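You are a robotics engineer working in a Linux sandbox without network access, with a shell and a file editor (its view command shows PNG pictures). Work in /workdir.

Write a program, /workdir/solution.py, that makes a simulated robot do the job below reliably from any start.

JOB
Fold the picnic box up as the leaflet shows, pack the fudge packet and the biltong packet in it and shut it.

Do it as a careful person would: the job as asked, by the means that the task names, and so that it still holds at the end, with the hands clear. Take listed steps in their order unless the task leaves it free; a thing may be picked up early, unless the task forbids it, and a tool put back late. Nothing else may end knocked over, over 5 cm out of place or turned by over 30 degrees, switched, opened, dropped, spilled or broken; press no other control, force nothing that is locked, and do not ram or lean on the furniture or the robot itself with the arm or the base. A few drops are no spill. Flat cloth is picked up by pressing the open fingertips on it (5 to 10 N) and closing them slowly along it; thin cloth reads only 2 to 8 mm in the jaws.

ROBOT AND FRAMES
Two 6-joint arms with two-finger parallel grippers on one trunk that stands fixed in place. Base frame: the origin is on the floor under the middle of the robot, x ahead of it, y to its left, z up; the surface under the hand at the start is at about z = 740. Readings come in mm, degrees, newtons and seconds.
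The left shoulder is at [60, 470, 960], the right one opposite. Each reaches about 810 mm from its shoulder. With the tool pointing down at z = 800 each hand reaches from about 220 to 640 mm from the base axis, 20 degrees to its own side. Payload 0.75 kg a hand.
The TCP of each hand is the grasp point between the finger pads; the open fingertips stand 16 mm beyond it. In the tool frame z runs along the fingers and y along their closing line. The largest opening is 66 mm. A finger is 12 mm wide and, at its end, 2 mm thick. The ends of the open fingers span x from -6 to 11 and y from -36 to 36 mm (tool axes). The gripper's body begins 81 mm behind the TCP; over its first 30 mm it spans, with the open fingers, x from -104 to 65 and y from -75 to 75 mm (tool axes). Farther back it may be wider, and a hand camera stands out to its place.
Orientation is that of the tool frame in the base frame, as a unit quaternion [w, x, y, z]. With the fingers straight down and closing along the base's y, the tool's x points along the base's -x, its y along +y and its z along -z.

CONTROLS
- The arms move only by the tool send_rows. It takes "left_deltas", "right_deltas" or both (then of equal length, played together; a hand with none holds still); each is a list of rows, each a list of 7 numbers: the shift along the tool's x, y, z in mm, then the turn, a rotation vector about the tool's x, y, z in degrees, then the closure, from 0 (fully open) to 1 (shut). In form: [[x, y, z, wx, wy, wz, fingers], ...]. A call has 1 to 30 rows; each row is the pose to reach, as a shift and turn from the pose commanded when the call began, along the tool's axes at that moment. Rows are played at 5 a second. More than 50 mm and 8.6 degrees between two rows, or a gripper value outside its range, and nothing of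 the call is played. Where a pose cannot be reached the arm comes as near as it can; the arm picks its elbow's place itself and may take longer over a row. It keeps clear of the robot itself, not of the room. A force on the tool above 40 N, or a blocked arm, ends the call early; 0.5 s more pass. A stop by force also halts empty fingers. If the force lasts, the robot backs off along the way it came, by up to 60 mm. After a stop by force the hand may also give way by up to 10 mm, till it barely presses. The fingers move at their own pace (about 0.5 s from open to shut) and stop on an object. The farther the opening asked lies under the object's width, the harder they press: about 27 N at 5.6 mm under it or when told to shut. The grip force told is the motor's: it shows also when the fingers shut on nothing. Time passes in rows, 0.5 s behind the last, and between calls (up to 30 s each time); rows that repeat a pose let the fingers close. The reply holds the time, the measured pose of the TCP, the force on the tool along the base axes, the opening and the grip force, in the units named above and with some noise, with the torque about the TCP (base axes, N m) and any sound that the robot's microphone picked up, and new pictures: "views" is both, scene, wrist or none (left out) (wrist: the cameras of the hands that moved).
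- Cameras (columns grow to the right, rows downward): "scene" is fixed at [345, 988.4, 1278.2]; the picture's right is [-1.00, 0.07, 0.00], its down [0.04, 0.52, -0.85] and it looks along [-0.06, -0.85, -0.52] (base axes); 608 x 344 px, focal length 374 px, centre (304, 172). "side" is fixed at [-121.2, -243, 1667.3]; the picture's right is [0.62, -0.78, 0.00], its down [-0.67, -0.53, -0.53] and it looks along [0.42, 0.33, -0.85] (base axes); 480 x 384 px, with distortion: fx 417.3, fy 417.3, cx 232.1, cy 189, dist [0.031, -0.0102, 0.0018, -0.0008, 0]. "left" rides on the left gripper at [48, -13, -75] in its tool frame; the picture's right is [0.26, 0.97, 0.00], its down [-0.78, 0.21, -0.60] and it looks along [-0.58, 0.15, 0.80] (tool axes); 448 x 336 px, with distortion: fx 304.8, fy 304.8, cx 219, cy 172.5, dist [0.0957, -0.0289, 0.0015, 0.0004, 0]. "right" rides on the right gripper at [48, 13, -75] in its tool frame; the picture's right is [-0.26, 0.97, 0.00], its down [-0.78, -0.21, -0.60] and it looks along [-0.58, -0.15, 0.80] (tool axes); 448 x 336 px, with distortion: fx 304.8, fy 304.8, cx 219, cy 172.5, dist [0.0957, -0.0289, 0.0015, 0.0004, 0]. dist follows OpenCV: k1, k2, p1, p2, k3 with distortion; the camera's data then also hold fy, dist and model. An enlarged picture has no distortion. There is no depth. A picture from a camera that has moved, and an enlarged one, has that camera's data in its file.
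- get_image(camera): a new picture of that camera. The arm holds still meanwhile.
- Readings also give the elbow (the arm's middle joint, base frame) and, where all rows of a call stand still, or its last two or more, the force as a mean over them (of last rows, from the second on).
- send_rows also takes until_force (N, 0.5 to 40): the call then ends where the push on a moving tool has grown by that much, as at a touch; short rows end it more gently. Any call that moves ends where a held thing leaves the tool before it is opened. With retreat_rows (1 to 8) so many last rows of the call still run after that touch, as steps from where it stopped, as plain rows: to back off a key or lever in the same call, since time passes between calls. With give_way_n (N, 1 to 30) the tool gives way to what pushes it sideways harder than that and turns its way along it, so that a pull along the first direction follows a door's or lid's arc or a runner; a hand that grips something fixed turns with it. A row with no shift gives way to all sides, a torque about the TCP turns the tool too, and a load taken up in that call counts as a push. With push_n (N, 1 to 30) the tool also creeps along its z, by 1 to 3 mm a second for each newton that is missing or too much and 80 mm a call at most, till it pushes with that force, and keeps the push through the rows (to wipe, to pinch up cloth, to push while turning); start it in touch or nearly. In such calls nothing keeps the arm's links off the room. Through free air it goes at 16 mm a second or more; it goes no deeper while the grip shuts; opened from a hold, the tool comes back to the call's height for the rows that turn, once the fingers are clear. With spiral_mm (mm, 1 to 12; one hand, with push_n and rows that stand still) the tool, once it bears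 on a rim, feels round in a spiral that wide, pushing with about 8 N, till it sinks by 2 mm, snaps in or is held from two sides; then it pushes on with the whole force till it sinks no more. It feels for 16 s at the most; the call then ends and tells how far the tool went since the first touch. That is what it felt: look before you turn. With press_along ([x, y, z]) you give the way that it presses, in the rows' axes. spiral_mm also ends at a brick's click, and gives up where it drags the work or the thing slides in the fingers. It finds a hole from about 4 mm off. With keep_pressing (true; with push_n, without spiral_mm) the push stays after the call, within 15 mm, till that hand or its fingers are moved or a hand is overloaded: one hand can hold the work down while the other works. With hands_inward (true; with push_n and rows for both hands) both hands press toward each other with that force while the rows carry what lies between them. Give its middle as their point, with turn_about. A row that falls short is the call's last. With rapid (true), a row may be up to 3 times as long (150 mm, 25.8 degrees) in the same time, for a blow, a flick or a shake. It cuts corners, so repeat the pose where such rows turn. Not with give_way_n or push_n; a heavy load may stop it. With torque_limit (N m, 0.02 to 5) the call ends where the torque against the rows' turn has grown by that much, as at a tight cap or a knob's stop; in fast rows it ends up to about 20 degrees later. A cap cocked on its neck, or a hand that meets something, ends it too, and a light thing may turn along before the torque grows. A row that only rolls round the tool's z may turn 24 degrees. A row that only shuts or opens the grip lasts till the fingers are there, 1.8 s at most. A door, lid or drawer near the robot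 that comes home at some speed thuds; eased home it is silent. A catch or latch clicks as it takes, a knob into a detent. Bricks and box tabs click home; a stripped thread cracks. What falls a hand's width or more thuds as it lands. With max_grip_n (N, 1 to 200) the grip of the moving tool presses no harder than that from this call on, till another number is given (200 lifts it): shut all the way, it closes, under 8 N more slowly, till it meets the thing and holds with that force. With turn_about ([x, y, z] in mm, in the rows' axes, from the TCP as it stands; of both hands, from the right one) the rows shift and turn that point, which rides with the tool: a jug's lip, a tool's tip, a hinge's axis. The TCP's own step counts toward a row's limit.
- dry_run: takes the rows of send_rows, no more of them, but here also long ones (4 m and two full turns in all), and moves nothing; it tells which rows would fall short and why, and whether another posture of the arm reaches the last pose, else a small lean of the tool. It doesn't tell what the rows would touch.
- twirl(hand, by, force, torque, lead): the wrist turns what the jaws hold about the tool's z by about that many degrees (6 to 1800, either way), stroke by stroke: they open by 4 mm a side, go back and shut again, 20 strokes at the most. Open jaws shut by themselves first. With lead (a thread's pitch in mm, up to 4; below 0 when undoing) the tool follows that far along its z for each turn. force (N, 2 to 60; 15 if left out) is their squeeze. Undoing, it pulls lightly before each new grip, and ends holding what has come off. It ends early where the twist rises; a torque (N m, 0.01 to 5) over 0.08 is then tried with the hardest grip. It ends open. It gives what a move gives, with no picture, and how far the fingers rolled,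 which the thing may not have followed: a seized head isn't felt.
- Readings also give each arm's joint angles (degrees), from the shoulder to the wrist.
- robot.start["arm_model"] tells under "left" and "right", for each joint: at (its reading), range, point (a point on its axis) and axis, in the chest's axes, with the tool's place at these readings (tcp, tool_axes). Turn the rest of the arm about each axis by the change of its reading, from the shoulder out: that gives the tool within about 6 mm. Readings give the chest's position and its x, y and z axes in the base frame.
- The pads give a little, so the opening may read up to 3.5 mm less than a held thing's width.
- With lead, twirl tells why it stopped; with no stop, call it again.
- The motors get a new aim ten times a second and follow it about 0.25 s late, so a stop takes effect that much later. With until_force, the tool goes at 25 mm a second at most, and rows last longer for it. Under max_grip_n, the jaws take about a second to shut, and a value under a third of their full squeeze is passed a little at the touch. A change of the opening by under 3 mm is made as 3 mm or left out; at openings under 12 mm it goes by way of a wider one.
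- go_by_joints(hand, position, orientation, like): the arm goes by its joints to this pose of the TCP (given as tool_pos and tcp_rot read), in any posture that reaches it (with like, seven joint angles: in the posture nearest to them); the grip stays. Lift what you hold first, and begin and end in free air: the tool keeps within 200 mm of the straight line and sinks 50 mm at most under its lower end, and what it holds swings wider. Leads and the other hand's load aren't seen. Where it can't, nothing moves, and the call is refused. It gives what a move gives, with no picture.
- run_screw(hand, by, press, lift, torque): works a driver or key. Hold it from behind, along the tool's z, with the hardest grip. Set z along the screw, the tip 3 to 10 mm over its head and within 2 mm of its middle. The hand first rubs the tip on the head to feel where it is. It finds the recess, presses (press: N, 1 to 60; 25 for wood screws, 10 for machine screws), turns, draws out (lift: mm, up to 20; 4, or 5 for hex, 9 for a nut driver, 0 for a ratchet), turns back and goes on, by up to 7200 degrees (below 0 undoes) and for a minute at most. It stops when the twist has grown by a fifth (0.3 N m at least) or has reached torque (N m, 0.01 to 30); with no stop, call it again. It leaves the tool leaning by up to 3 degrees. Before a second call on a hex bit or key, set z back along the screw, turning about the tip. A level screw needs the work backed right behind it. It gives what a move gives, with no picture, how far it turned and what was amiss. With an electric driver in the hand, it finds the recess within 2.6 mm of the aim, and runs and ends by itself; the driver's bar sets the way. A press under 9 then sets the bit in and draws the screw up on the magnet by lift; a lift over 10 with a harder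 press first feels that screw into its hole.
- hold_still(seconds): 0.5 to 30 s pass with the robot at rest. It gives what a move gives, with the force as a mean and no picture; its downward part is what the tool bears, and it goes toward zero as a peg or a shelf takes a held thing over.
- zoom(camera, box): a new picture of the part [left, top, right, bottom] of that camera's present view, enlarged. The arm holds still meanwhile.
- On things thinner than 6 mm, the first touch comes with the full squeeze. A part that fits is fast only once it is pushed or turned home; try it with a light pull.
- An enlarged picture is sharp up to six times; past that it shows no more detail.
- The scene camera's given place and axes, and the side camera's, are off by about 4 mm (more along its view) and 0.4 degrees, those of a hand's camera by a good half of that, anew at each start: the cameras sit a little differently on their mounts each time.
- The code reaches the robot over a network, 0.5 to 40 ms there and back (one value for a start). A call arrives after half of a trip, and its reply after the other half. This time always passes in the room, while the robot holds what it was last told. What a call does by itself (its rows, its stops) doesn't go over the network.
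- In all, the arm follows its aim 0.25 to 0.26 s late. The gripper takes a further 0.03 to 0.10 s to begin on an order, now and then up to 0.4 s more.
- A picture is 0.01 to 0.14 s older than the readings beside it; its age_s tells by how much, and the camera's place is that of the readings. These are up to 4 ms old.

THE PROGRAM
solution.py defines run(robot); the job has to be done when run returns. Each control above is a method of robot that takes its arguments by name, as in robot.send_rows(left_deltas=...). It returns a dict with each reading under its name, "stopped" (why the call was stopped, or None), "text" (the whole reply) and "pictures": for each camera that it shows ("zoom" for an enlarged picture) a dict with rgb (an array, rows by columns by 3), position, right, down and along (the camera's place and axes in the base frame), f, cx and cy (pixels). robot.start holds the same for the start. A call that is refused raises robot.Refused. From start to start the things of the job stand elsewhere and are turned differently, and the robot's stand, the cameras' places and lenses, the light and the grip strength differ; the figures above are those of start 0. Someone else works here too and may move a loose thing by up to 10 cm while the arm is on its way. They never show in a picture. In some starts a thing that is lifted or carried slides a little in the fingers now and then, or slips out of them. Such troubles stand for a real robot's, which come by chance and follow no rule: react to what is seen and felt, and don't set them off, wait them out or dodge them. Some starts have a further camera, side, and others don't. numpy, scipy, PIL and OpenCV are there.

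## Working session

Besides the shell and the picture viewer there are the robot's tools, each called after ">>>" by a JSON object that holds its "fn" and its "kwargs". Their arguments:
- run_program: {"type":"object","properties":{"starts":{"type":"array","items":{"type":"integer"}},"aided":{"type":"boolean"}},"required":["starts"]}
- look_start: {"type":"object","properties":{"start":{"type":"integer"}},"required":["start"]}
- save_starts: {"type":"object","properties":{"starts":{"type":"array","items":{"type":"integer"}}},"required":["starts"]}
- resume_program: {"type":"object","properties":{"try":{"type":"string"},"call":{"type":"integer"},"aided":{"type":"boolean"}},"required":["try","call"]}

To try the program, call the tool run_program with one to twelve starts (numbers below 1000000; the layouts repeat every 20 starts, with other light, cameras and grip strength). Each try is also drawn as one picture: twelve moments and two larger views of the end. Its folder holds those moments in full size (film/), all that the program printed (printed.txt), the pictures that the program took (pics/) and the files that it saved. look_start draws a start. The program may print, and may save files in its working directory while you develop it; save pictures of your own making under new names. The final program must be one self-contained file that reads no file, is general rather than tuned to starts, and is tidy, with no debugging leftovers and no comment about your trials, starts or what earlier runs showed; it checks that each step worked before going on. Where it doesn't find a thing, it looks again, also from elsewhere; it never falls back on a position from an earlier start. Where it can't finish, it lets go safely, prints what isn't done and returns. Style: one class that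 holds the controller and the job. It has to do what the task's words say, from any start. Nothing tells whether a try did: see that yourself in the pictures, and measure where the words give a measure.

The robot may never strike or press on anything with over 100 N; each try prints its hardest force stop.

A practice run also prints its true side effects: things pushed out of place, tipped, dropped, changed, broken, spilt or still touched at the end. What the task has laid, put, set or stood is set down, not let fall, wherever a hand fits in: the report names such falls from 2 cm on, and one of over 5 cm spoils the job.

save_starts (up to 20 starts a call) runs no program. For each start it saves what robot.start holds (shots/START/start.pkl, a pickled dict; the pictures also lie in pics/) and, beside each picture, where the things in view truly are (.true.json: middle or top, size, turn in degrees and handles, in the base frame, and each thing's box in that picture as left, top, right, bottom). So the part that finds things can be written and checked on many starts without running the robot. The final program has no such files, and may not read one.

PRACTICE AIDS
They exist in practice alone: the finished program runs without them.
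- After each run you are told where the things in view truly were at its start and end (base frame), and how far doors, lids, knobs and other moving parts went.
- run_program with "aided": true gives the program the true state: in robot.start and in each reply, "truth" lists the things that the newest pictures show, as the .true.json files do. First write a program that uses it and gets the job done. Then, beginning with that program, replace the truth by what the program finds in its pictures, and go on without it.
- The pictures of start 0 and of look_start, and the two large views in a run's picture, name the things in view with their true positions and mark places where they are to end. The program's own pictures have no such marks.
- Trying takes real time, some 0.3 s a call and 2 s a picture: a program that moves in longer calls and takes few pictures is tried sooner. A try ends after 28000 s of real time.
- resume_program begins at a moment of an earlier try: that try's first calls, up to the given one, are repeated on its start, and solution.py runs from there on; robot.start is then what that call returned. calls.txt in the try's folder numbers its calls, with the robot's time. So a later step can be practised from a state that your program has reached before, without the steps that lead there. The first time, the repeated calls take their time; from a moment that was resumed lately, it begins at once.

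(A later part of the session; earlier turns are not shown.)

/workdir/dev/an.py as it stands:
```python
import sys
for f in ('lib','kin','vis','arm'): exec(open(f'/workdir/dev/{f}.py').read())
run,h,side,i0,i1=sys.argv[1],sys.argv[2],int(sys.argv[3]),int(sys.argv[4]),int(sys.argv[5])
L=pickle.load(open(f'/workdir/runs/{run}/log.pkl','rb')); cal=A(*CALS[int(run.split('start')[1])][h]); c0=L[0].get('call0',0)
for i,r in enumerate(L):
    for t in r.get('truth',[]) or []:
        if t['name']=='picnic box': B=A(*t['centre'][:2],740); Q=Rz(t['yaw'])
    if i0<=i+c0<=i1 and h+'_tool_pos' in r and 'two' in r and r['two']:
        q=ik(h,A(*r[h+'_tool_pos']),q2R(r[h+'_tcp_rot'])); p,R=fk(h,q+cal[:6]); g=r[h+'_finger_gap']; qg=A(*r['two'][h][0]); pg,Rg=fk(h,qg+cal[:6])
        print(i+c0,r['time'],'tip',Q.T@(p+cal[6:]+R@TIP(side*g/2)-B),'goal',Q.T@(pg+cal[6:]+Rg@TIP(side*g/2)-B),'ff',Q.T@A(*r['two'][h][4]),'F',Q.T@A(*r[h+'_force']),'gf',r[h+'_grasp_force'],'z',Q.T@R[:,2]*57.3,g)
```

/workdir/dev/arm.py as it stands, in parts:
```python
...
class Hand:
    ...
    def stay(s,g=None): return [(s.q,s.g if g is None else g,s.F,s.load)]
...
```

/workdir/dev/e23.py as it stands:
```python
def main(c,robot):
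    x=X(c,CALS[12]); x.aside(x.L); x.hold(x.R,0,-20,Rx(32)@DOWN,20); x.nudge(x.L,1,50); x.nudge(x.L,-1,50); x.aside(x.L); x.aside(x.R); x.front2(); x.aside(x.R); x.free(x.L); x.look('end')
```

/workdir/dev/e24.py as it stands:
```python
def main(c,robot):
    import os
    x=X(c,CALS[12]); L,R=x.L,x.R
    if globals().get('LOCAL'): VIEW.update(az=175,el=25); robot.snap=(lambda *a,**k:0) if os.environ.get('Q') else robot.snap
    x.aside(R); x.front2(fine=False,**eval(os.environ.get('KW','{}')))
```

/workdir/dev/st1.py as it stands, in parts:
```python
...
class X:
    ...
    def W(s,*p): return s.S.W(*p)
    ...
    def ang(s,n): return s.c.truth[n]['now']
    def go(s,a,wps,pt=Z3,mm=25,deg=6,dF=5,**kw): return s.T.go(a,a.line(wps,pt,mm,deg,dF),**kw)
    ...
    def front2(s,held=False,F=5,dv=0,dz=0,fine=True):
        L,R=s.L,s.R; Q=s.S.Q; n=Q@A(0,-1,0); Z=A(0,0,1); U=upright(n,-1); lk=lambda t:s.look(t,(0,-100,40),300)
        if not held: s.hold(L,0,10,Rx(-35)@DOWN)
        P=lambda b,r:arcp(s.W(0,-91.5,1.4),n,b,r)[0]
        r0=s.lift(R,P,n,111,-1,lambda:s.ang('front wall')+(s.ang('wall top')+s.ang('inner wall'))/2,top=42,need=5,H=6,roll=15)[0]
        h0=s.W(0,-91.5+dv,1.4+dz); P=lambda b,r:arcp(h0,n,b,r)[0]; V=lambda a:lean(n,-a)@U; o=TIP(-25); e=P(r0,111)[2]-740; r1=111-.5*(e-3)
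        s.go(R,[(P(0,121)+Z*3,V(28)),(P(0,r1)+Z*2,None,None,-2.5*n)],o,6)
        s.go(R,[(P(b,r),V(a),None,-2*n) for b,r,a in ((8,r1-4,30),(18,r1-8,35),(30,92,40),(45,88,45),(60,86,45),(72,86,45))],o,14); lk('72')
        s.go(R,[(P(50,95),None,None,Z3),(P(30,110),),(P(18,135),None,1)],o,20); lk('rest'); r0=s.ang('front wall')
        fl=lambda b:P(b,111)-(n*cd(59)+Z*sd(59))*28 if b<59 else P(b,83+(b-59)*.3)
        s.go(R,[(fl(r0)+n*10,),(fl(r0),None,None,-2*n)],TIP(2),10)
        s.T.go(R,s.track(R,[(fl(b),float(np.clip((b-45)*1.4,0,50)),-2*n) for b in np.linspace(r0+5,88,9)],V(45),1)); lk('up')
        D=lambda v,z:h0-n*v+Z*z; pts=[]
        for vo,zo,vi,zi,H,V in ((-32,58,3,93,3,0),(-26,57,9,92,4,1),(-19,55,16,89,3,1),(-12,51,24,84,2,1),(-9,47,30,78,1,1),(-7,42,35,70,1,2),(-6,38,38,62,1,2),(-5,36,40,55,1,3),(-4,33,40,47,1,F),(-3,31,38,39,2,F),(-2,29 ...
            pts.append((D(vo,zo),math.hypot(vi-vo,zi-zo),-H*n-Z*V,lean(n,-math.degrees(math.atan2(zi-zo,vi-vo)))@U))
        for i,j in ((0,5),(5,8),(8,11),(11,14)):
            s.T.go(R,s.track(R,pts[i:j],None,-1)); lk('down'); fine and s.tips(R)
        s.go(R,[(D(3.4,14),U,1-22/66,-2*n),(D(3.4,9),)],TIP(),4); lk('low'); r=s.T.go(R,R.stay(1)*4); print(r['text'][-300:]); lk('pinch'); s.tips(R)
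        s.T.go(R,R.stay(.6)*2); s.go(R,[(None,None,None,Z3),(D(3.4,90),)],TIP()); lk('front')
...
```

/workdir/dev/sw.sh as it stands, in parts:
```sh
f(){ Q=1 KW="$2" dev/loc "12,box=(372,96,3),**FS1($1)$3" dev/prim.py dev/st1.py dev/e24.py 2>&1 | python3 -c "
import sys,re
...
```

```bash
cd /workdir; cat dev/sim.py; ls runs | tail -8; ls runs/036_start12; cat runs/036_start12/out.txt
```

```text
# local replica of robot + box, for design only
import mujoco, numpy as np, math, cv2, json, os
_G={}
for _f in ('lib','kin','vis'): exec(open(f'/workdir/dev/{_f}.py').read(),_G)
A,rv,lg,Rx,Ry,Rz,DOWN,R2q,fk,ik,SH,SG,PAN,TH,LIM,H=[_G[k] for k in 'A rv lg Rx Ry Rz DOWN R2q fk ik SH SG PAN TH LIM H'.split()]
KP=A(60,265,227,60,45,10.4); FR=A(.3,.68,.3,.1,.2,.3)*math.pi/180*KP; DAMP=A(7,24,20,6.8,6.3,1.2); ARM=A(.1,.395,.383,.14,.02,.05)
CREASE={'right side':176,'left side':176,'right back ear':48,'left back ear':48,'right front ear':48,'left front ear':48,'front wall':176,'wall top':168,'inner wall':167,
        'back wall':173,'lid':164,'right lid wing':160,'left lid wing':160,'lid flap':155}
def s3(v,k=1e-3): return ' '.join(f'{x*k:.6g}' for x in np.ravel(v))
def layout(start):
    T={}
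    for c in ('scene','side','left','right'):
        f=f'/workdir/shots/{start}/pics/000_{c}.true.json'
        if os.path.exists(f):
            d=json.load(open(f))
            for t in (d if isinstance(d,list) else d['things']): T[t['name']]=t
    return T
class Refused(Exception): pass
class Sim:
    Refused=Refused
    def __init__(s,start=12,box=None,k=.0019,share=.45,mu_f=1.,mu_t=.35,mu_c=.5,ang=None,err=None,seed=0,pk=.08,dt=.002,rest=None,bonus=.15):
        T=layout(start); s.rng=np.random.default_rng(seed); s.share=share; s.bonus=bonus; s.err=err or {h:np.zeros(9) for h in H}
        b=T['picnic box']; bx,by,yaw=box or (*b['centre'][:2],b['yaw'])
        lx=next((t['centre'][0] for n,t in T.items() if 'leaflet' in n),674); s.lx=lx
        meshes=[]; act=[]; eq=[]; W=[]
        def finger(sg):
            P=[(x,y*sg,z) for z,x0,x1,y1 in ((16,-2.5,7.5,2),(6,-5.5,10.5,4),(-39,-18,23,18),(-75,-20,25,28)) for x in (x0,x1) for y in (0,y1)]
            return P
        for sg in (1,-1): meshes.append(f'<mesh name="f{sg}" vertex="{s3(finger(sg))}"/>')
        for h in H:
            ax=('0 0 1','0 1 0','0 1 0','0 0 1','0 1 0','0 0 1'); pos=(SH[h]+s.err[h][6:9],(0,0,0),(60,0,300),(0,0,200),(0,0,100),(0,0,70))
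            x=''; c=2 if h=='left' else 4; col=f'contype="{c}" conaffinity="{7-c}" rgba=".25 .25 .3 1"'
            geo=('',f'<geom name="{h} upper" type="capsule" fromto="0 0 0 0 0 .3" size=".035" {col}/>',f'<geom name="{h} fore" type="capsule" fromto="0 0 0 0 0 .2" size=".032" {col}/>',
                 f'<geom name="{h} fore2" type="box" pos="0 0 .06" size=".022 .04 .055" {col}/>',f'<geom name="{h} wrist" type="box" pos="0 0 .03" size=".03 .035 .04" {col}/>','')
            for i in range(6):
                x+=f'<body name="{h}{i}" pos="{s3(pos[i])}" gravcomp="1"><inertial pos="0 0 .05" mass="{(.8,.8,.35,.35,.15,.5)[i]}" diaginertia=".002 .002 .001"/><joint name="{h}{i}" axis="{ax[i]}" damping="{DAMP[i]}" armature="{ARM[i]}" frictionloss="{FR[i]}" solreffriction=".005 1" solimpfriction=".99 .999 .001"/>'+geo[i]
                act.append(f'<position joint="{h}{i}" kp="{KP[i]}"/>')
            x+=f'<body name="{h}" pos="0 0 .13" gravcomp="1"><geom name="{h} rail" type="box" pos="{s3((2.5,0,-96))}" size="{s3((25,75,15))}" mass=".01" {col}/><geom name="{h} mount" type="box" pos="{s3((-62,0,-128))}" size="{s3((42,24,24))}" mass=".01" {col}/><geom name="{h} cam" type="box" pos="{s3((52,-13 if h=="left" else 13,-84))}" size="{s3((13,10,13))}" mass=".01" {col}/>'
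            for sg in (1,-1):
                x+=f'<body name="{h}f{sg}" gravcomp="1"><joint name="{h}f{sg}" type="slide" axis="0 {sg} 0" armature=".25" damping="40"/><geom name="{h} finger{sg}" type="mesh" mesh="f{sg}" mass=".05" priority="2" friction="{mu_f} .005 .0001" {col.replace(".25 .25 .3",".35 .35 .5" if sg>0 else ".5 .3 .3")}/></body>'
            act.append(f'<position joint="{h}f1" kp="19200" forcerange="-54 54"/>'); eq.append(f'<joint joint1="{h}f1" joint2="{h}f-1" solref=".004 1" solimp=".99 .999 .001"/>')
            W.append(x+'</body>'*7)
        def panel(n,o0):
            par,p,a,poly=PAN[n]; o=A(*p,0); poly=np.array(poly,float)
            if n=='inner wall': poly=poly[[0,9,10,11]]
            V=[(u-o[0],v-o[1],z) for u,v in poly for z in (-TH/2,TH/2)]; meshes.append(f'<mesh name="{n}" vertex="{s3(V)}"/>')
            col='.8 .6 .35' if n in('base','lid','wall top') else '.85 .5 .3' if 'ear' in n or 'wing' in n else '.75 .65 .3' if 'side' in n or 'flap' in n or 'inner' in n else '.7 .55 .4'
            g=f'<geom name="{n}" type="mesh" mesh="{n}" density="180" friction="{mu_c} .005 .0001" rgba="{col} 1"/>'
            kids=''.join(panel(m,o) for m in PAN if PAN[m][0]==n)
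            if par is None: return f'<body name="base" pos="{s3((bx,by,741.4))}" quat="{s3(R2q(Rz(yaw)),1)}"><freejoint name="base"/>{g}{kids}</body>'
            kk=k*CREASE[n]/176*180/math.pi
            return f'<body name="{n}" pos="{s3(o-o0)}"><joint name="{n}" axis="{a[0]} {a[1]} 0" stiffness="{kk*5.5}" damping="{kk*.03}" armature="4e-5" range="-3 3.002" solreflimit=".005 1"/>{g}{kids}</body>'
        W.append(panel('base',A(0,0,0)))
        for n,col in (('fudge packet','.9 .8 .1'),('biltong packet','.7 .1 .1')):
            t=T.get(n) or {'centre':[300 if 'fudge' in n else 420,-300,751],'yaw':0,'size':[110,45,22] if 'fudge' in n else [120,50,22]}
            W.append(f'<body name="{n}" pos="{s3(t["centre"])}" quat="{s3(R2q(Rz(t["yaw"])),1)}"><freejoint name="{n}"/><geom name="{n}" type="box" size="{s3(t["size"],5e-4)}" mass="{pk}" friction=".5 .005 .0001" rgba="{col} 1"/></body>')
        meshes.append('<mesh name="l1" vertex="%s"/><mesh name="l2" vertex="%s"/>'%(s3([(x,y,z) for x,z in((-96,0),(96,0),(-5,265)) for y in(-210,210)]),s3([(x,y,z) for x,z in((-96,0),(96,0),(5,265),(-96,3)) for y in(-210,210)])))
        xml=f'''<mujoco><compiler angle="radian"/><option timestep="{dt}" integrator="implicitfast" cone="elliptic" impratio="10"><flag multiccd="enable"/></option>
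<default><geom solref=".005 1" solimp=".97 .995 .001" condim="3" contype="1" conaffinity="7"/></default><asset>{"".join(meshes)}</asset><worldbody>
<geom name="table" type="plane" pos=".5 0 .74" size=".4 .8 .02" priority="1" friction="{mu_t} .005 .0001" rgba=".4 .6 .45 1"/>
<geom name="shelf" type="box" pos="0 0 .8115" size=".158 .6 .0215" rgba=".15 .15 .15 1" group="3"/>
<geom name="leaflet1" type="mesh" mesh="l1" pos="{s3((lx,330,740))}" rgba=".9 .9 .85 1" group="3"/><geom name="leaflet2" type="mesh" mesh="l2" pos="{s3((lx,-126,740))}" rgba=".9 .9 .85 1" group="3"/>
{"".join(W)}</worldbody><equality>{"".join(eq)}{"".join(f'<joint name="lock{i}" joint1="{n}" polycoef="1.5708 0 0 0 0" active="false"/>' for i,n in enumerate(("front wall","wall top","inner wall")))}</equality><actuator>{"".join(act)}</actuator></mujoco>'''
        s.m=m=mujoco.MjModel.from_xml_string(xml); s.d=d=mujoco.MjData(m)
        s.qa={h:[m.joint(f'{h}{i}').qposadr[0] for i in range(6)] for h in H}; s.fa={h:[m.joint(f'{h}f{g}').qposadr[0] for g in (1,-1)] for h in H}
        s.names=list(CREASE); s.ca=np.array([m.joint(n).qposadr[0] for n in s.names]); s.acc=np.zeros(14); s.cmd={}; s.gcmd={h:0. for h in H}; s.gnow=dict(s.gcmd); s.maxgrip={h:27. for h in H}
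        for i,h in enumerate(H):
            s.cmd[h]=(A(455,334,1013) if h=='left' else A(338,-99,974),DOWN); q=np.radians(ik(h,*s.cmd[h])); d.qpos[s.qa[h]]=q+np.radians(s.err[h][:6]); d.ctrl[7*i:7*i+6]=d.qpos[s.qa[h]]; d.qpos[s.fa[h]]=.033; d.ctrl[7*i+6]=.033
        for n,a in (ang or {}).items():
            j=s.names.index(n); d.qpos[s.ca[j]]=m.qpos_spring[s.ca[j]]=math.radians(a); s.acc[j]=abs(a)
        for n,a in (rest or {}).items():
            j=s.names.index(n); m.qpos_spring[s.ca[j]]=math.radians(a); s.acc[j]=abs(a)
        s.cj=np.array([m.joint(n).id for n in s.names]); s.k0=m.jnt_stiffness[s.cj].copy(); s.ref=np.degrees(m.qpos_spring[s.ca]); s.qf=np.degrees(d.qpos[s.ca])-np.clip(np.degrees(d.qpos[s.ca])-s.ref,-7,7)*-1/5.5; s.locked=False; s.hits={}; s.film=[]; s.amax=np.zeros(14); s.peak=0; s.calls=0; s.cams={}; s.watch=None
        s.advance(.3); s.start=s.reply(); s.start['pictures']={}
    def qread(s,h): return np.degrees(s.d.qpos[s.qa[h]])-s.err[h][:6]
    def wrench(s,h):
        i=H.index(h); J=fk(h,s.qread(h),True)[2].copy(); J[:3]/=1000
        return -np.linalg.lstsq(J.T,s.d.actuator_force[7*i:7*i+6]-DAMP*s.d.qvel[[s.m.joint(f'{h}{j}').dofadr[0] for j in range(6)]],rcond=1e-4)[0]
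    def advance(s,T):
        m,d=s.m,s.d
        for _ in range(round(T/.02)):
            for i,h in enumerate(H):
                s.gnow[h]+=np.clip(s.gcmd[h]-s.gnow[h],-.04,.04); d.ctrl[7*i+6]=.033*(1-s.gnow[h])-(.0028 if s.gnow[h]>.999 else 0)*0
                m.actuator_forcerange[7*i+6]=(-2*s.maxgrip[h],54)
            if _ or d.time>0: mujoco.mj_step(m,d,round(.02/m.opt.timestep))
            a=np.degrees(d.qpos[s.ca]); r=s.ref; b=np.abs(a); t=np.maximum(0,b-14)*s.share; t=np.clip(np.sign(a)*np.maximum(t,np.abs(r)*(r*a>0)+(np.maximum(0,b-14)*(s.share+s.bonus)-np.abs(r))*.02/4),-28.6,95)
            r=np.where((a>0)&(t>np.maximum(r,0)),t,np.where((a<0)&(t<np.minimum(r,0)),t,r)); r=np.where(r>0,np.minimum(r,np.maximum(a+31,0)),r)
            s.ref=r; s.amax=np.maximum(s.amax,a); s.acc=np.maximum(s.acc,np.abs(a)); kk=1/5.5+4.5/5.5*np.exp(-np.maximum(0,s.acc-15)/12); s.qf=np.clip(s.qf,a-7/5.5,a+7/5.5); m.jnt_stiffness[s.cj]=s.k0*(kk+1); m.qpos_spring[s.ca]=np.radians((kk*r+s.qf)/(kk+1))
            if not s.locked and abs(a[6]+a[7]+a[8]-270)<2.5 and abs(a[6]-90)<3 and abs(a[7]-90)<20: s.locked=True; d.eq_active[2:5]=1
            if round(d.time/.02)%5==0 and d.time>0: s.contacts()
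    def contacts(s):
        m,d=s.m,s.d; f=np.zeros(6); tot={}
        for i in range(d.ncon):
            a,b=sorted(m.geom(g).name for g in d.contact.geom[i])
            mujoco.mj_contactForce(m,d,i,f); tot[a,b]=tot.get((a,b),0)+f[0]
        for k,v in tot.items():
            if v>.05: s.hits[k]=max(s.hits.get(k,0),round(v,1))
        s.now=tot
        if not hasattr(s,'pairs'):
            nm=[m.geom(i).name for i in range(m.ngeom)]; Lg=[i for i,n in enumerate(nm) if n.startswith('left ') and n not in CREASE]; Rg=[i for i,n in enumerate(nm) if n.startswith('right ') and n not in CREASE]
            fx=[i for i,n in enumerate(nm) if n in('shelf','leaflet1','leaflet2')]; card=[i for i,n in enumerate(nm) if n in CREASE or n in('base','table')]
            s.pairs=np.array([(a,b) for a in Lg for b in Rg]+[(a,b) for a in Lg+Rg for b in fx]+[(a,b) for a in Lg+Rg for b in card if 'finger' not in nm[a]]); s.near={}; s.nm=nm; s.tag=''
        a,b=s.pairs.T; rb=np.where(m.geom_rbound>0,m.geom_rbound,9)
        for a,b in s.pairs[np.linalg.norm(d.geom_xpos[a]-d.geom_xpos[b],axis=1)<rb[a]+rb[b]+.012]:
            x=mujoco.mj_geomDistance(m,d,a,b,.012,None)*1000; k=s.nm[a]+'|'+s.nm[b]
            if x<11.9 and x!=0 and x<s.near.get(k,(99,))[0]: s.near[k]=(round(x),s.calls)
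    def ang(s): return dict(zip(s.names,np.degrees(s.d.qpos[s.ca]).round(1).tolist()))
    def rests(s): return dict(zip(s.names,s.ref.round(1).tolist()))
    def truth(s):
        d=s.d; out=[]
        for n in ('base','fudge packet','biltong packet'):
            R=d.body(n).xmat.reshape(3,3)
            out.append({'name':'picnic box' if n=='base' else n,'centre':(d.body(n).xpos*1000).round(1).tolist(),'yaw':round(math.degrees(math.atan2(R[1,0],R[0,0])),1),'tilt':round(math.degrees(math.acos(min(1,R[2,2])))),'R':R.copy()})
        for n,a in s.ang().items(): out.append({'name':'picnic box '+n,'now':a,'pivot':(d.body(n).xpos*1000).round(1).tolist()})
        return out
    def reply(s,stopped=None):
        r={'time':round(s.d.time,2),'stopped':stopped,'text':'','pictures':{},'truth':s.truth()}; s.calls+=1
        for i,h in enumerate(H):
            q=s.qread(h); p,R=fk(h,q); w=s.wrench(h)
            r.update({h+'_tool_pos':p.round(1).tolist(),h+'_tcp_rot':R2q(R),h+'_force':w[:3].round(1).tolist(),h+'_ft_torque':w[3:].round(2).tolist(),
                      h+'_finger_gap':round(max(0,s.d.qpos[s.fa[h]].sum()*1000),1),h+'_grasp_force':round(max(0,-s.d.actuator_force[7*i+6]/2),1)})
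        return r
    def hold_still(s,seconds): s.advance(seconds); return s.reply()
    def get_image(s,camera): s.calls+=1; return {'pictures':{camera:None},'truth':s.truth(),'time':round(s.d.time,2)}
    def zoom(s,camera,box): return s.get_image('zoom')
    def send_rows(s,left_deltas=None,right_deltas=None,views=None,max_grip_n=None):
        rows={h:np.array(r,float) for h,r in zip(H,(left_deltas,right_deltas)) if r is not None}; n=len(next(iter(rows.values()))); P={}
        if n>30: raise Refused('rows')
        for h,r in rows.items():
            if max_grip_n: s.maxgrip[h]=min(27,max_grip_n)
            p0,R0=s.cmd[h]; P[h]=[(p0,R0,s.gcmd[h])]+[(p0+R0@x[:3],R0@rv(x[3:6]),x[6]) for x in r]
            for a,b in zip(P[h],P[h][1:]):
                if np.linalg.norm(a[0]-b[0])>50 or np.linalg.norm(lg(a[1].T@b[1]))>8.6 or not 0<=b[2]<=1: raise Refused(f'row too long {h} {b[0]-a[0]} {lg(a[1].T@b[1])}')
        stop=None
        for k in range(n):
            for f in (.5,1):
                for h in P:
                    a,b=P[h][k],P[h][k+1]; s.cmd[h]=(a[0]+(b[0]-a[0])*f,a[1]@rv(lg(a[1].T@b[1])*f)); s.gcmd[h]=b[2]; q=ik(h,*s.cmd[h]); i=H.index(h)
                    if q is None: raise Refused('unreachable')
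                    old=np.degrees(s.d.ctrl[7*i:7*i+6])-s.err[h][:6]
                    alt=q*A(1,1,1,1,-1,1)+A(0,0,0,180,0,180); q,alt=[(x+180)%360-180 for x in (q,alt)]
                    if np.abs(alt-old).sum()<np.abs(q-old).sum(): q=alt
                    if np.abs(q-old).max()>40 or (q<LIM[:,0]-1).any() or (q>LIM[:,1]+1).any(): raise Refused(f'joint jump/limit {h} {q} {old}')
                    s.d.ctrl[7*i:7*i+6]=np.radians(q+s.err[h][:6])
                s.advance(.1)
                F=max(np.linalg.norm(s.wrench(h)[:3]) for h in H); s.peak=max(s.peak,F)
                if F>52: stop=f'force {F:.0f}'; break
            if s.watch: s.watch()
            if stop: break
        if stop:
            for h in P: s.cmd[h]=fk(h,s.qread(h)); i=H.index(h); s.d.ctrl[7*i:7*i+6]=s.d.qpos[s.qa[h]]
        s.advance(.5); return s.reply(stop)
    def render(s,at,az=200,el=30,width=400,size=(400,300),allg=False,tag=''):
        w,h=size; D=1.2; al=-(Rz(az)@A(math.cos(math.radians(el)),0,math.sin(math.radians(el)))); ri=np.cross(al,A(0,0,1)); ri/=np.linalg.norm(ri); dn=np.cross(al,ri)
        f=w*D/(width/1000); X,Y=np.meshgrid((np.arange(w)-w/2)/f,(np.arange(h)-h/2)/f); V=(al+X[...,None]*ri+Y[...,None]*dn).reshape(-1,3); V/=np.linalg.norm(V,axis=1)[:,None]
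        gid=np.zeros(w*h,np.int32); dist=np.zeros(w*h); N=np.zeros(w*h*3)
        mujoco.mj_multiRay(s.m,s.d,np.asarray(at)/1000-al*D,V.ravel(),np.array([1,1,1,allg,0,0],np.uint8),1,-1,gid,dist,N,w*h,10)
        N=N.reshape(-1,3); L=A(.3,.5,.8); img=s.m.geom_rgba[gid,:3]*(.62+.25*(N@L)+.25*np.abs(N@al))[:,None]; img[gid<0]=1
        img=(img.reshape(h,w,3).clip(0,1)*255).astype(np.uint8); g=gid.reshape(h,w); img[1:,1:][(g[1:,1:]!=g[:-1,1:])|(g[1:,1:]!=g[1:,:-1])]//=2
        cv2.putText(img,tag,(3,14),0,.45,(0,0,160),1,cv2.LINE_AA); return img
    def snap(s,tag='',at=None,**kw): s.film.append(s.render(s.d.body('base').xpos*1000+A(0,0,50) if at is None else at,tag=tag,**kw))
    def save(s,cols=4,f='/workdir/dev/m.png'):
        if not s.film: return
        F=s.film+[np.zeros_like(s.film[0])]*(-len(s.film)%cols)
        cv2.imwrite(f,np.vstack([np.hstack(F[i:i+cols]) for i in range(0,len(F),cols)])[...,::-1])
029_start12
030_start12
031_start12
032_start12
033_start12
034_start12
035_start12
036_start12
calls.txt
film
film.png
log.pkl
out.txt
pics
printed.txt
solution.py
[139] nudge t=246.8 ls:80 lfe:98 rs:86 rfe:98 lbe:102 rbe:98 [372.0, 95.0, 741.0] 5.0 0
[144] nudge t=252.5 ls:88 lfe:98 rs:86 rfe:98 lbe:102 rbe:98 [372.0, 95.0, 741.0] 5.0 0
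   stroke from 0.05 to 42: off -7.8 gf 1.7 tip [   0.5 -167.1   77.7]
[160] lift t=277.3 ls:88 fw:10 lfe:98 wt:-1 iw:-1 rs:86 rfe:98 lbe:102 rbe:98 [373.0, 95.0, 741.0] 5.0 0
[163] 72 t=281.8 ls:88 fw:67 lfe:98 wt:7 iw:6 rs:86 rfe:98 lbe:102 rbe:98 [373.0, 95.0, 741.0] 5.0 0
[165] rest t=283.5 ls:88 fw:32 lfe:98 wt:2 iw:2 rs:86 rfe:98 lbe:102 rbe:98 [369.0, 90.0, 741.0] 2.0 0
[168] up t=287.6 ls:88 fw:50 lfe:98 wt:5 iw:26 rs:86 rfe:98 lbe:102 rbe:98 [375.0, 95.0, 741.0] 5.0 0
[170] down t=289.1 ls:88 fw:91 lfe:98 wt:3 iw:22 rs:86 rfe:98 lbe:102 rbe:98 [375.0, 95.0, 741.0] 5.0 0
    right +y [ -2.3 -52.7  93. ] -y [ -2.6 -90.4  61.2] F [-4.7 -5.1 11.1] T [-13.6  16.3 -10. ] gap 49.3 gf 0.1 dq [-0.4  0.7  0.9 -1.1 -0.5 -0.3]
[172] down t=290.4 ls:87 fw:91 lfe:117 wt:7 iw:22 rs:86 rfe:114 lbe:102 rbe:98 [375.0, 95.0, 741.0] 5.0 0
    right +y [ -1.6 -42.8  81.8] -y [ -2.2 -88.7  60.9] F [-10.6 -14.6  24.5] T [-63.   46.9 -19. ] gap 50.4 gf 0.1 dq [-0.2  1.9  1.1 -0.5 -1.5 -1. ]
[174] down t=291.5 ls:72 fw:104 lfe:151 wt:5 iw:18 rs:72 rfe:152 lbe:102 rbe:98 [375.0, 95.0, 741.0] 5.0 0
    right +y [ -2.6 -41.4  64.8] -y [ -2.6 -76.1  59.1] F [-7.6 -8.  24. ] T [-41.3  31.  -11. ] gap 35.2 gf 0.6 dq [-0.7  1.8  2.  -0.9 -0.9 -0.2]
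STOPPED stopped in row 3 (right hand): the held thing left the tool; the commanded pose is now the measured one
Traceback (most recent call last):
  File "solution.py", line 500, in run
    try: main(c,robot)
         ~~~~^^^^^^^^^
  File "solution.py", line 495, in main
    x=X(c,CALS[12]); x.aside(x.L); x.hold(x.R,0,-20,Rx(32)@DOWN,20); x.nudge(x.L,1,50); x.nudge(x.L,-1,50); x.aside(x.L); x.aside(x.R); x.front2(); x.aside(x.R); x.free(x.L); x.look('end')
                                                                                                                                        ~~~~~~~~^^
  File "solution.py", line 488, in front2
    s.T.go(R,s.track(R,pts[i:j],None,-1)); lk('down'); fine and s.tips(R)
    ~~~~~~^^^^^^^^^^^^^^^^^^^^^^^^^^^^^^^
  File "solution.py", line 282, in go
    def go(s,a,path,**kw): return s.run(**{a.h[0].upper():path},**kw)
                                  ~~~~~^^^^^^^^^^^^^^^^^^^^^^^^^^^^^^
  File "solution.py", line 280, in run
    if r['stopped']: raise RuntimeError(r['stopped'])
                     ^^^^^^^^^^^^^^^^^^^^^^^^^^^^^^^^
RuntimeError: stopped in row 3 (right hand): the held thing left the tool; the commanded pose is now the measured one
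```

```bash
cd /workdir; python3 dev/an.py 036_start12 right -1 158 176; echo; python3 dev/an.py 036_start12 right 1 158 176; ls runs/036_start12/pics; cat runs/036_start12/printed.txt | tail -30
```

```text
158 274.4 tip [  -0.9 -167.4   77.6] goal [  -1.4 -175.2   74.4] ff [0. 6. 0.] F [ 0.7 -3.6 -1.1] gf 1.7 z [  0.6  15.6 -55.1] 50.8
159 277.3 tip [   0.4 -210.4   12.3] goal [  -1.5 -212.6    9.9] ff [0. 0. 0.] F [-0.2  0.3  1.1] gf 0.1 z [  0.1  15.1 -55.3] 50.4
161 279.1 tip [  -0.4 -191.5    4.3] goal [  -0.5 -196.1    1.9] ff [0.  2.5 0. ] F [-2.5 -2.7  1.7] gf 0.6 z [  0.2  27.1 -50.5] 50.6
162 281.8 tip [  -0.3 -119.5   83.1] goal [  -0.3 -119.6   82.5] ff [0. 2. 0.] F [-2.6 -4.1 -0.4] gf 0.8 z [  0.1  40.4 -40.6] 50.6
164 283.5 tip [   4.3 -182.    61.4] goal [  14.3 -198.3   58.7] ff [0. 0. 0.] F [ 4.3 13.8 -1.7] gf 26.9 z [ -2.8  41.  -39.9] 2.2
166 285.3 tip [   3.7 -185.2   36.3] goal [  -2.4 -173.4   33.7] ff [0. 2. 0.] F [-10.6 -18.9  13. ] gf 27.2 z [  0.5  40.5 -40.5] 2.0
167 287.6 tip [   0.4 -131.3   59.9] goal [  -2.3 -131.4   57.5] ff [0. 2. 0.] F [-2.6 -4.6  1.7] gf 0.7 z [  0.5  40.6 -40.4] 50.4
169 289.1 tip [ -2.4 -90.4  61.2] goal [  -2.2 -100.1   48.6] ff [ 0.  1. -1.] F [-4.7 -5.1 11.1] gf 0.1 z [  0.2  36.9 -43.8] 49.3
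171 290.4 tip [ -2.  -88.7  60.9] goal [ -2.2 -97.   37.1] ff [ 0.  1. -3.] F [-10.5 -14.6  24.5] gf 0.1 z [  0.3  23.8 -52.1] 50.4
173 291.5 tip [ -2.2 -76.1  59.1] goal [ -2.2 -92.8  30.5] ff [ 0.  2. -3.] F [-7.5 -8.1 24. ] gf 0.6 z [  1.1   9.2 -56.6] 35.2
175 293.1 tip [ -2.3 -74.9  59. ] goal [ -2.2 -94.1  23.4] ff [0. 3. 0.] F [-1.4 -1.2  4.9] gf 1.7 z [  1.4   3.3 -57.2] 18.5

158 274.4 tip [  -1.1 -118.5   91.5] goal [  -1.3 -126.2   87.6] ff [0. 6. 0.] F [ 0.7 -3.6 -1.1] gf 1.7 z [  0.6  15.6 -55.1] 50.8
159 277.3 tip [   0.4 -161.8   25.7] goal [  -1.4 -163.9   23. ] ff [0. 0. 0.] F [-0.2  0.3  1.1] gf 0.1 z [  0.1  15.1 -55.3] 50.4
161 279.1 tip [  -0.2 -147.    28.3] goal [  -0.4 -151.5   25.6] ff [0.  2.5 0. ] F [-2.5 -2.7  1.7] gf 0.6 z [  0.2  27.1 -50.5] 50.6
162 281.8 tip [ -0.  -83.7 118.8] goal [ -0.2 -83.8 118.3] ff [0. 2. 0.] F [-2.6 -4.1 -0.4] gf 0.8 z [  0.1  40.4 -40.6] 50.6
164 283.5 tip [   4.2 -180.4   63. ] goal [  14.2 -196.8   60.2] ff [0. 0. 0.] F [ 4.3 13.8 -1.7] gf 26.9 z [ -2.8  41.  -39.9] 2.2
166 285.3 tip [   3.7 -183.8   37.8] goal [  -2.4 -172.    35.2] ff [0. 2. 0.] F [-10.6 -18.9  13. ] gf 27.2 z [  0.5  40.5 -40.5] 2.0
167 287.6 tip [  0.7 -95.7  95.6] goal [ -2.2 -95.8  93.1] ff [0. 2. 0.] F [-2.6 -4.6  1.7] gf 0.7 z [  0.5  40.6 -40.4] 50.4
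169 289.1 tip [ -2.2 -52.7  93. ] goal [ -2.1 -61.5  79.2] ff [ 0.  1. -1.] F [-4.7 -5.1 11.1] gf 0.1 z [  0.2  36.9 -43.8] 49.3
171 290.4 tip [ -1.5 -42.8  81.8] goal [ -2.1 -50.6  56.7] ff [ 0.  1. -3.] F [-10.5 -14.6  24.5] gf 0.1 z [  0.3  23.8 -52.1] 50.4
173 291.5 tip [ -2.4 -41.4  64.8] goal [ -2.1 -57.8  34.3] ff [ 0.  2. -3.] F [-7.5 -8.1 24. ] gf 0.6 z [  1.1   9.2 -56.6] 35.2
175 293.1 tip [ -2.5 -56.4  60. ] goal [ -2.2 -75.6  23.4] ff [0. 3. 0.] F [-1.4 -1.2  4.9] gf 1.7 z [  1.4   3.3 -57.2] 18.5
170_zoom.json
170_zoom.png
176_zoom.json
176_zoom.png
193_zoom.json
193_zoom.png
197_zoom.json
197_zoom.png
199_zoom.json
199_zoom.png
202_zoom.json
202_zoom.png
204_zoom.json
204_zoom.png
206_zoom.json
206_zoom.png
208_zoom.json
208_zoom.png
```

View /workdir/dev/m.png

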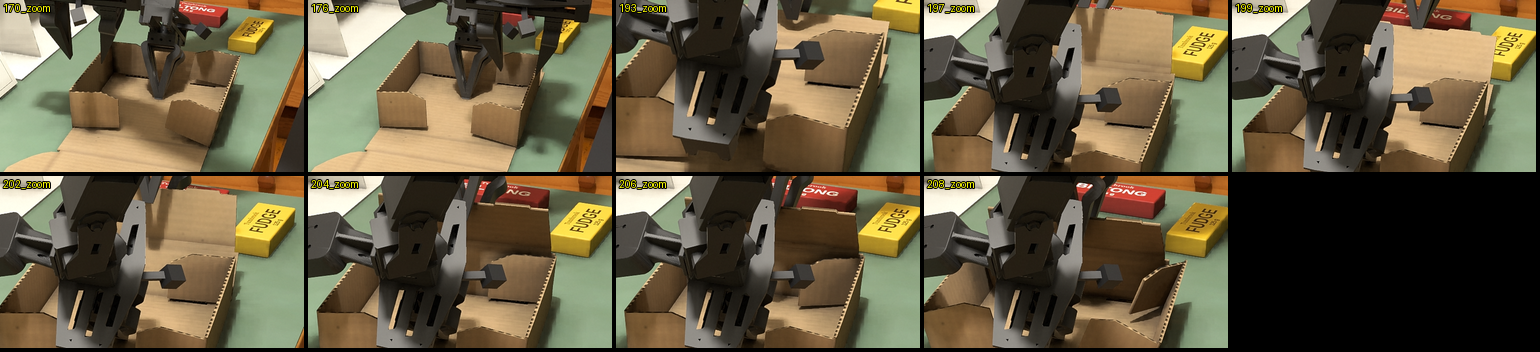

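```bash
cd /workdir; python3 - <<'E'
s=open('dev/st1.py').read()
s=s.replace("(P(30,110),),(P(18,135),None,1)],o,20); lk('rest'); r0=s.ang('front wall')","(P(30,110),),(P(20,142),)],o,20); s.T.go(R,R.stay(1)*2); lk('rest'); r0=s.ang('front wall'); h0=s.W(0,-91.5+dv,1.4+dz)")
open('dev/st1.py','w').write(s)
E
cat runs/036_start12/calls.txt | sed -n 1,3p; grep -n "" runs/036_start12/calls.txt | sed -n 150,200p | cut -c1-120; dev/loc "12,box=(372,96,3),**FS1(86,98)" dev/prim.py dev/st1.py dev/e24.py | cut -c1-200
```

```text
1 2.0 s send_rows
2 3.3 s send_rows
3 6.0 s send_rows
150:150 261.6 s send_rows
151:151 263.5 s send_rows
152:152 264.9 s send_rows
153:153 267.0 s send_rows
154:154 267.9 s send_rows
155:155 269.4 s send_rows
156:156 270.5 s send_rows
157:157 272.5 s send_rows
158:158 274.4 s send_rows
159:159 277.3 s send_rows
160:160 277.3 s zoom
161:161 279.1 s send_rows
162:162 281.8 s send_rows
163:163 281.8 s zoom
164:164 283.5 s send_rows
165:165 283.6 s zoom
166:166 285.3 s send_rows
167:167 287.6 s send_rows
168:168 287.6 s zoom
169:169 289.1 s send_rows
170:170 289.2 s zoom
171:171 290.4 s send_rows
172:172 290.4 s zoom
173:173 291.5 s send_rows
174:174 291.6 s zoom
175:175 293.1 s send_rows
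   stroke from 0.0 to 42: off -9.0 gf 1.2 tip [  -1.6 -165.9   80.7]
[13] lift t=20.68 rs:86 ls:86 rbe:95 lbe:95 rfe:98 lfe:98 fw:13 wt:1 iw:1 [372.0, 96.6, 741.3] 3.1 0
[16] 72 t=25.28 rs:86 ls:86 rbe:95 lbe:95 rfe:98 lfe:98 fw:71 wt:4 iw:3 [372.0, 96.7, 741.3] 3.1 0
[19] rest t=27.88 rs:86 ls:86 rbe:95 lbe:95 rfe:98 lfe:98 fw:31 wt:1 iw:1 [371.9, 96.7, 741.3] 3.1 0
[22] up t=32.08 rs:86 ls:86 rbe:95 lbe:95 rfe:98 lfe:98 fw:87 wt:4 iw:3 [371.9, 96.7, 741.3] 3.2 0
[24] down t=33.58 rs:86 ls:86 rbe:95 lbe:95 rfe:98 lfe:98 fw:91 wt:42 iw:9 [371.9, 96.8, 741.3] 3.2 0
[26] down t=34.68 rs:87 ls:87 rbe:95 lbe:95 rfe:99 lfe:99 fw:90 wt:76 iw:11 [371.9, 96.8, 741.3] 3.2 0
[28] down t=35.78 rs:89 ls:89 rbe:95 lbe:95 rfe:95 lfe:95 fw:91 wt:81 iw:39 [372.0, 97.0, 741.3] 3.2 0
[30] down t=36.88 rs:89 ls:89 rbe:95 lbe:95 rfe:93 lfe:93 fw:91 wt:82 iw:74 [372.1, 97.2, 741.3] 3.3 0
[32] low t=38.38 rs:89 ls:89 rbe:95 lbe:95 rfe:91 lfe:91 fw:89 wt:86 iw:73 [372.1, 97.2, 741.3] 3.3 0

[34] pinch t=39.68 rs:89 ls:89 rbe:95 lbe:95 rfe:90 lfe:90 fw:90 wt:90 iw:90 [372.2, 97.4, 741.3] 3.3 0
    right +y [  1.5 -84.   19.6] -y [  1.5 -92.8  19.6] F [-6.1 -9.6 11.8] T [ 89.5 -80.3   5. ] gap 8.8 gf 27.0 dq [ 0.1  0.9  0.1  0.1 -0.5  0.4]
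[37] front t=42.08 rs:89 ls:89 rbe:95 lbe:95 rfe:90 lfe:90 fw:89 wt:88 iw:88 [372.2, 97.3, 741.3] 3.3 0
7.9s real, 42s sim, peak 37 {}
near {'left rail|right rail': (12, 31)}
```

```bash
cd /workdir; dev/rs 032_start12 127 dev/arm.py dev/prim.py dev/st1.py dev/e23.py
```

```text
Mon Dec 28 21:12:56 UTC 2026
```

>>> {"fn": "resume_program", "kwargs": {"try": "032_start12", "call": 127, "aided": true}}

```text
start 12: the program ran to its end; ended at 315 s after 68 calls; force stops 0; side effects: none; picture: runs/037_start12/film.png
truly, at the start (base frame, mm): picnic box middle [375.0, 124.0, 741.0], turned 8.0 degrees; fudge packet middle [304.0, -193.0, 751.0], turned -94.0 degrees; picnic box inside top [375.0, 126.0, 743.0], turned 8.0 degrees; biltong packet middle [424.0, -258.0, 751.0], turned 177.0 degrees; picnic box left side middle [263.0, 109.0, 741.0], turned to 0.0 degrees (shut 90.0, open 0.0); picnic box front wall middle [391.0, 7.0, 741.0], turned to -0.0 degrees (shut 90.0, open 0.0); picnic box left front ear middle [279.0, -7.0, 741.0], turned to -0.0 degrees (shut 90.0, open 0.0); picnic box wall top middle [395.0, -22.0, 741.0], turned to -0.0 degrees (shut 90.0, open 0.0); picnic box inner wall middle [399.0, -52.0, 741.0], turned to -0.0 degrees (shut 90.0, open 0.0); picnic box right side middle [487.0, 140.0, 741.0], turned to 0.0 degrees (shut 90.0, open 0.0); picnic box back wall middle [359.0, 242.0, 741.0], turned to -0.0 degrees (shut 90.0, open 0.0); picnic box right front ear middle [503.0, 23.0, 741.0], turned to -0.0 degrees (shut 90.0, open 0.0); picnic box left back ear middle [247.0, 225.0, 741.0], turned to 0.0 degrees (shut 90.0, open 0.0); picnic box right back ear middle [471.0, 256.0, 741.0], turned to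 0.0 degrees (shut 90.0, open 0.0); picnic box lid middle [344.0, 354.0, 741.0], turned to 0.0 degrees (shut 90.0, open 0.0); soap mould leaflet middle [676.0, -126.0, 873.0], turned 90.0 degrees
truly, at the end (base frame, mm): picnic box middle [374.0, 95.0, 742.0], turned 4.0 degrees; fudge packet middle [304.0, -193.0, 751.0], turned -94.0 degrees; picnic box inside top [374.0, 97.0, 743.0], turned 4.0 degrees; biltong packet middle [424.0, -258.0, 751.0], turned 177.0 degrees; picnic box left back ear middle [309.0, 172.0, 769.0], turned to 102.3 degrees (shut 90.0, open 0.0); picnic box left side middle [286.0, 88.0, 768.0], turned to 87.6 degrees (shut 90.0, open 0.0); picnic box right back ear middle [426.0, 183.0, 770.0], turned to 98.2 degrees (shut 90.0, open 0.0); picnic box right side middle [461.0, 102.0, 768.0], turned to 86.8 degrees (shut 90.0, open 0.0); picnic box wall top middle [383.0, -29.0, 786.0], turned to 53.3 degrees (shut 90.0, open 0.0); picnic box inner wall middle [382.0, -8.0, 806.0], turned to 35.9 degrees (shut 90.0, open 0.0); picnic box back wall middle [365.0, 213.0, 742.0], turned to 0.0 degrees (shut 90.0, open 0.0); picnic box left front ear middle [322.0, 2.0, 769.0], turned to 89.3 degrees (shut 90.0, open 0.0); picnic box right front ear middle [439.0, 11.0, 770.0], turned to 89.3 degrees (shut 90.0, open 0.0); picnic box front wall middle [382.0, -13.0, 762.0], turned to 50.7 degrees (shut 90.0, open 0.0); picnic box lid middle [356.0, 325.0, 742.0], turned to -0.0 degrees (shut 90.0, open 0.0); picnic box left lid wing middle [253.0, 321.0, 742.0], turned to 0.0 degrees (shut 90.0, open 0.0)
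truly, parts that move: picnic box left side turns from 90 (shut) to 0 (open) degrees: 0 at the start, 0 to 89.9 on the way, 87.6 at the end; picnic box front wall turns from 90 (shut) to 0 (open) degrees: -0 at the start, -0 to 90.7 on the way, 50.7 at the end; picnic box left front ear turns from 90 (shut) to 0 (open) degrees: -0 at the start, -0 to 98.3 on the way, 89.3 at the end; picnic box wall top turns from 90 (shut) to 0 (open) degrees: -0 at the start, -1.3 to 95.3 on the way, 53.3 at the end; picnic box inner wall turns from 90 (shut) to 0 (open) degrees: -0 at the start, -1 to 66.5 on the way, 35.9 at the end; picnic box right side turns from 90 (shut) to 0 (open) degrees: 0 at the start, 0 to 89.9 on the way, 86.8 at the end; picnic box back wall turns from 90 (shut) to 0 (open) degrees: -0 at the start, -0 to -0 on the way, 0 at the end; picnic box right front ear turns from 90 (shut) to 0 (open) degrees: -0 at the start, -0 to 97.9 on the way, 89.3 at the end
```

```bash
cd /workdir; dev/show 4 0.6 4
```

```text
[139] nudge t=246.8 ls:80 lfe:98 rs:87 rfe:98 lbe:102 rbe:98 [373.0, 95.0, 741.0] 5.0 0
[144] nudge t=252.5 ls:88 lfe:98 rs:87 rfe:98 lbe:102 rbe:98 [373.0, 95.0, 741.0] 5.0 0
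   stroke from 0.05 to 42: off -19.0 gf 0.1 tip [ -10.1 -155.9   77.8]
[160] lift t=277.7 ls:88 fw:6 lfe:98 wt:-1 iw:-1 rs:87 rfe:98 lbe:102 rbe:98 [373.0, 95.0, 741.0] 4.0 0
   stroke from 4.699999999999999 to 42: off -7.9 gf 1.1 tip [  -0.9 -167.    66.9]
[165] lift t=285.4 ls:88 fw:14 lfe:98 wt:1 iw:1 rs:87 rfe:98 lbe:102 rbe:98 [373.0, 95.0, 741.0] 4.0 0
[168] 72 t=290.1 ls:88 fw:69 lfe:98 wt:6 iw:5 rs:87 rfe:98 lbe:102 rbe:98 [373.0, 95.0, 741.0] 4.0 0
[171] rest t=292.9 ls:88 fw:31 lfe:98 wt:1 iw:1 rs:87 rfe:98 lbe:102 rbe:98 [373.0, 95.0, 741.0] 4.0 0
[174] up t=297.2 ls:88 fw:87 lfe:98 wt:4 iw:4 rs:87 rfe:98 lbe:102 rbe:98 [373.0, 95.0, 741.0] 4.0 0
[176] down t=298.8 ls:88 fw:91 lfe:98 wt:36 iw:13 rs:87 rfe:98 lbe:102 rbe:98 [373.0, 95.0, 741.0] 4.0 0
    right +y [ -0.3 -59.6  83.9] -y [  0.  -98.9  52. ] F [-4.4 -4.9  4.5] T [12.3  3.1  2. ] gap 50.6 gf 0.5 dq [-0.   0.3  0.  -0.6 -0.1  0.2]
[178] down t=300.4 ls:88 fw:90 lfe:98 wt:76 iw:12 rs:87 rfe:98 lbe:102 rbe:98 [373.0, 95.0, 741.0] 4.0 0
    right +y [ -0.2 -49.1  57.5] -y [  0.  -93.4  38.5] F [-2.4 -2.4  3.4] T [14. -1. -2.] gap 48.2 gf 0.9 dq [-0.1 -0.2  0.4 -0.3 -0.  -0.3]
[180] down t=301.8 ls:89 fw:91 lfe:93 wt:86 iw:45 rs:89 rfe:93 lbe:102 rbe:98 [373.0, 95.0, 741.0] 4.0 0
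    right +y [  1.  -62.   37.1] -y [  1.3 -91.6  34.1] F [ -6.1 -10.9  10.2] T [-13.7   5.    5. ] gap 29.7 gf 7.9 dq [ 0.1 -0.1  0.8  0.3 -1.2 -0.3]
[182] down t=302.9 ls:89 fw:90 lfe:92 wt:90 iw:65 rs:89 rfe:92 lbe:102 rbe:98 [374.0, 95.0, 741.0] 4.0 0
    right +y [  0.  -72.3  31.5] -y [  0.2 -91.7  31.3] F [ 0.6 -0.3  6.8] T [-25.6  19.   -6. ] gap 19.4 gf 9.9 dq [-0.   0.4  0.8 -0.2 -0.6  0.1]
[184] low t=305.0 ls:90 fw:89 lfe:90 wt:95 iw:65 rs:90 rfe:90 lbe:102 rbe:98 [374.0, 95.0, 741.0] 4.0 0
ight_grasp_force: 23.5
right_joint angles: [57.3, 58.4, 0.0, 49.5, -0.5, 68.1, 57.0]
right_elbow: [215.1, -229.1, 1066.2]
right joints allow a turn about the tool's z of: [110.0, -230.0]
chest position: [-0.4, -0.1, 960.0]
chest axes: [[1.0, 0.0, 0.0006], [0.0, 1.0, 0.0001], [-0.0006, -0.0001, 1.0]]
[186] pinch t=306.3 ls:90 fw:89 lfe:90 wt:94 iw:66 rs:90 rfe:90 lbe:102 rbe:98 [374.0, 95.0, 741.0] 4.0 0
    right +y [  0.2 -71.3  18.2] -y [  0.5 -92.2  17.8] F [-0.5 -1.4 10.2] T [ 24.5   6.2 -11. ] gap 20.9 gf 23.5 dq [-0.1  0.3  1.  -0.4 -0.1  0.3]
[189] front t=309.0 ls:88 fw:51 lfe:89 wt:53 iw:36 rs:87 rfe:89 lbe:102 rbe:98 [374.0, 95.0, 741.0] 4.0 0
[195] end t=314.6 ls:88 fw:51 lfe:89 wt:53 iw:36 rs:87 rfe:89 lbe:102 rbe:98 [374.0, 95.0, 742.0] 4.0 0
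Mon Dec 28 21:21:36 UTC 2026
```

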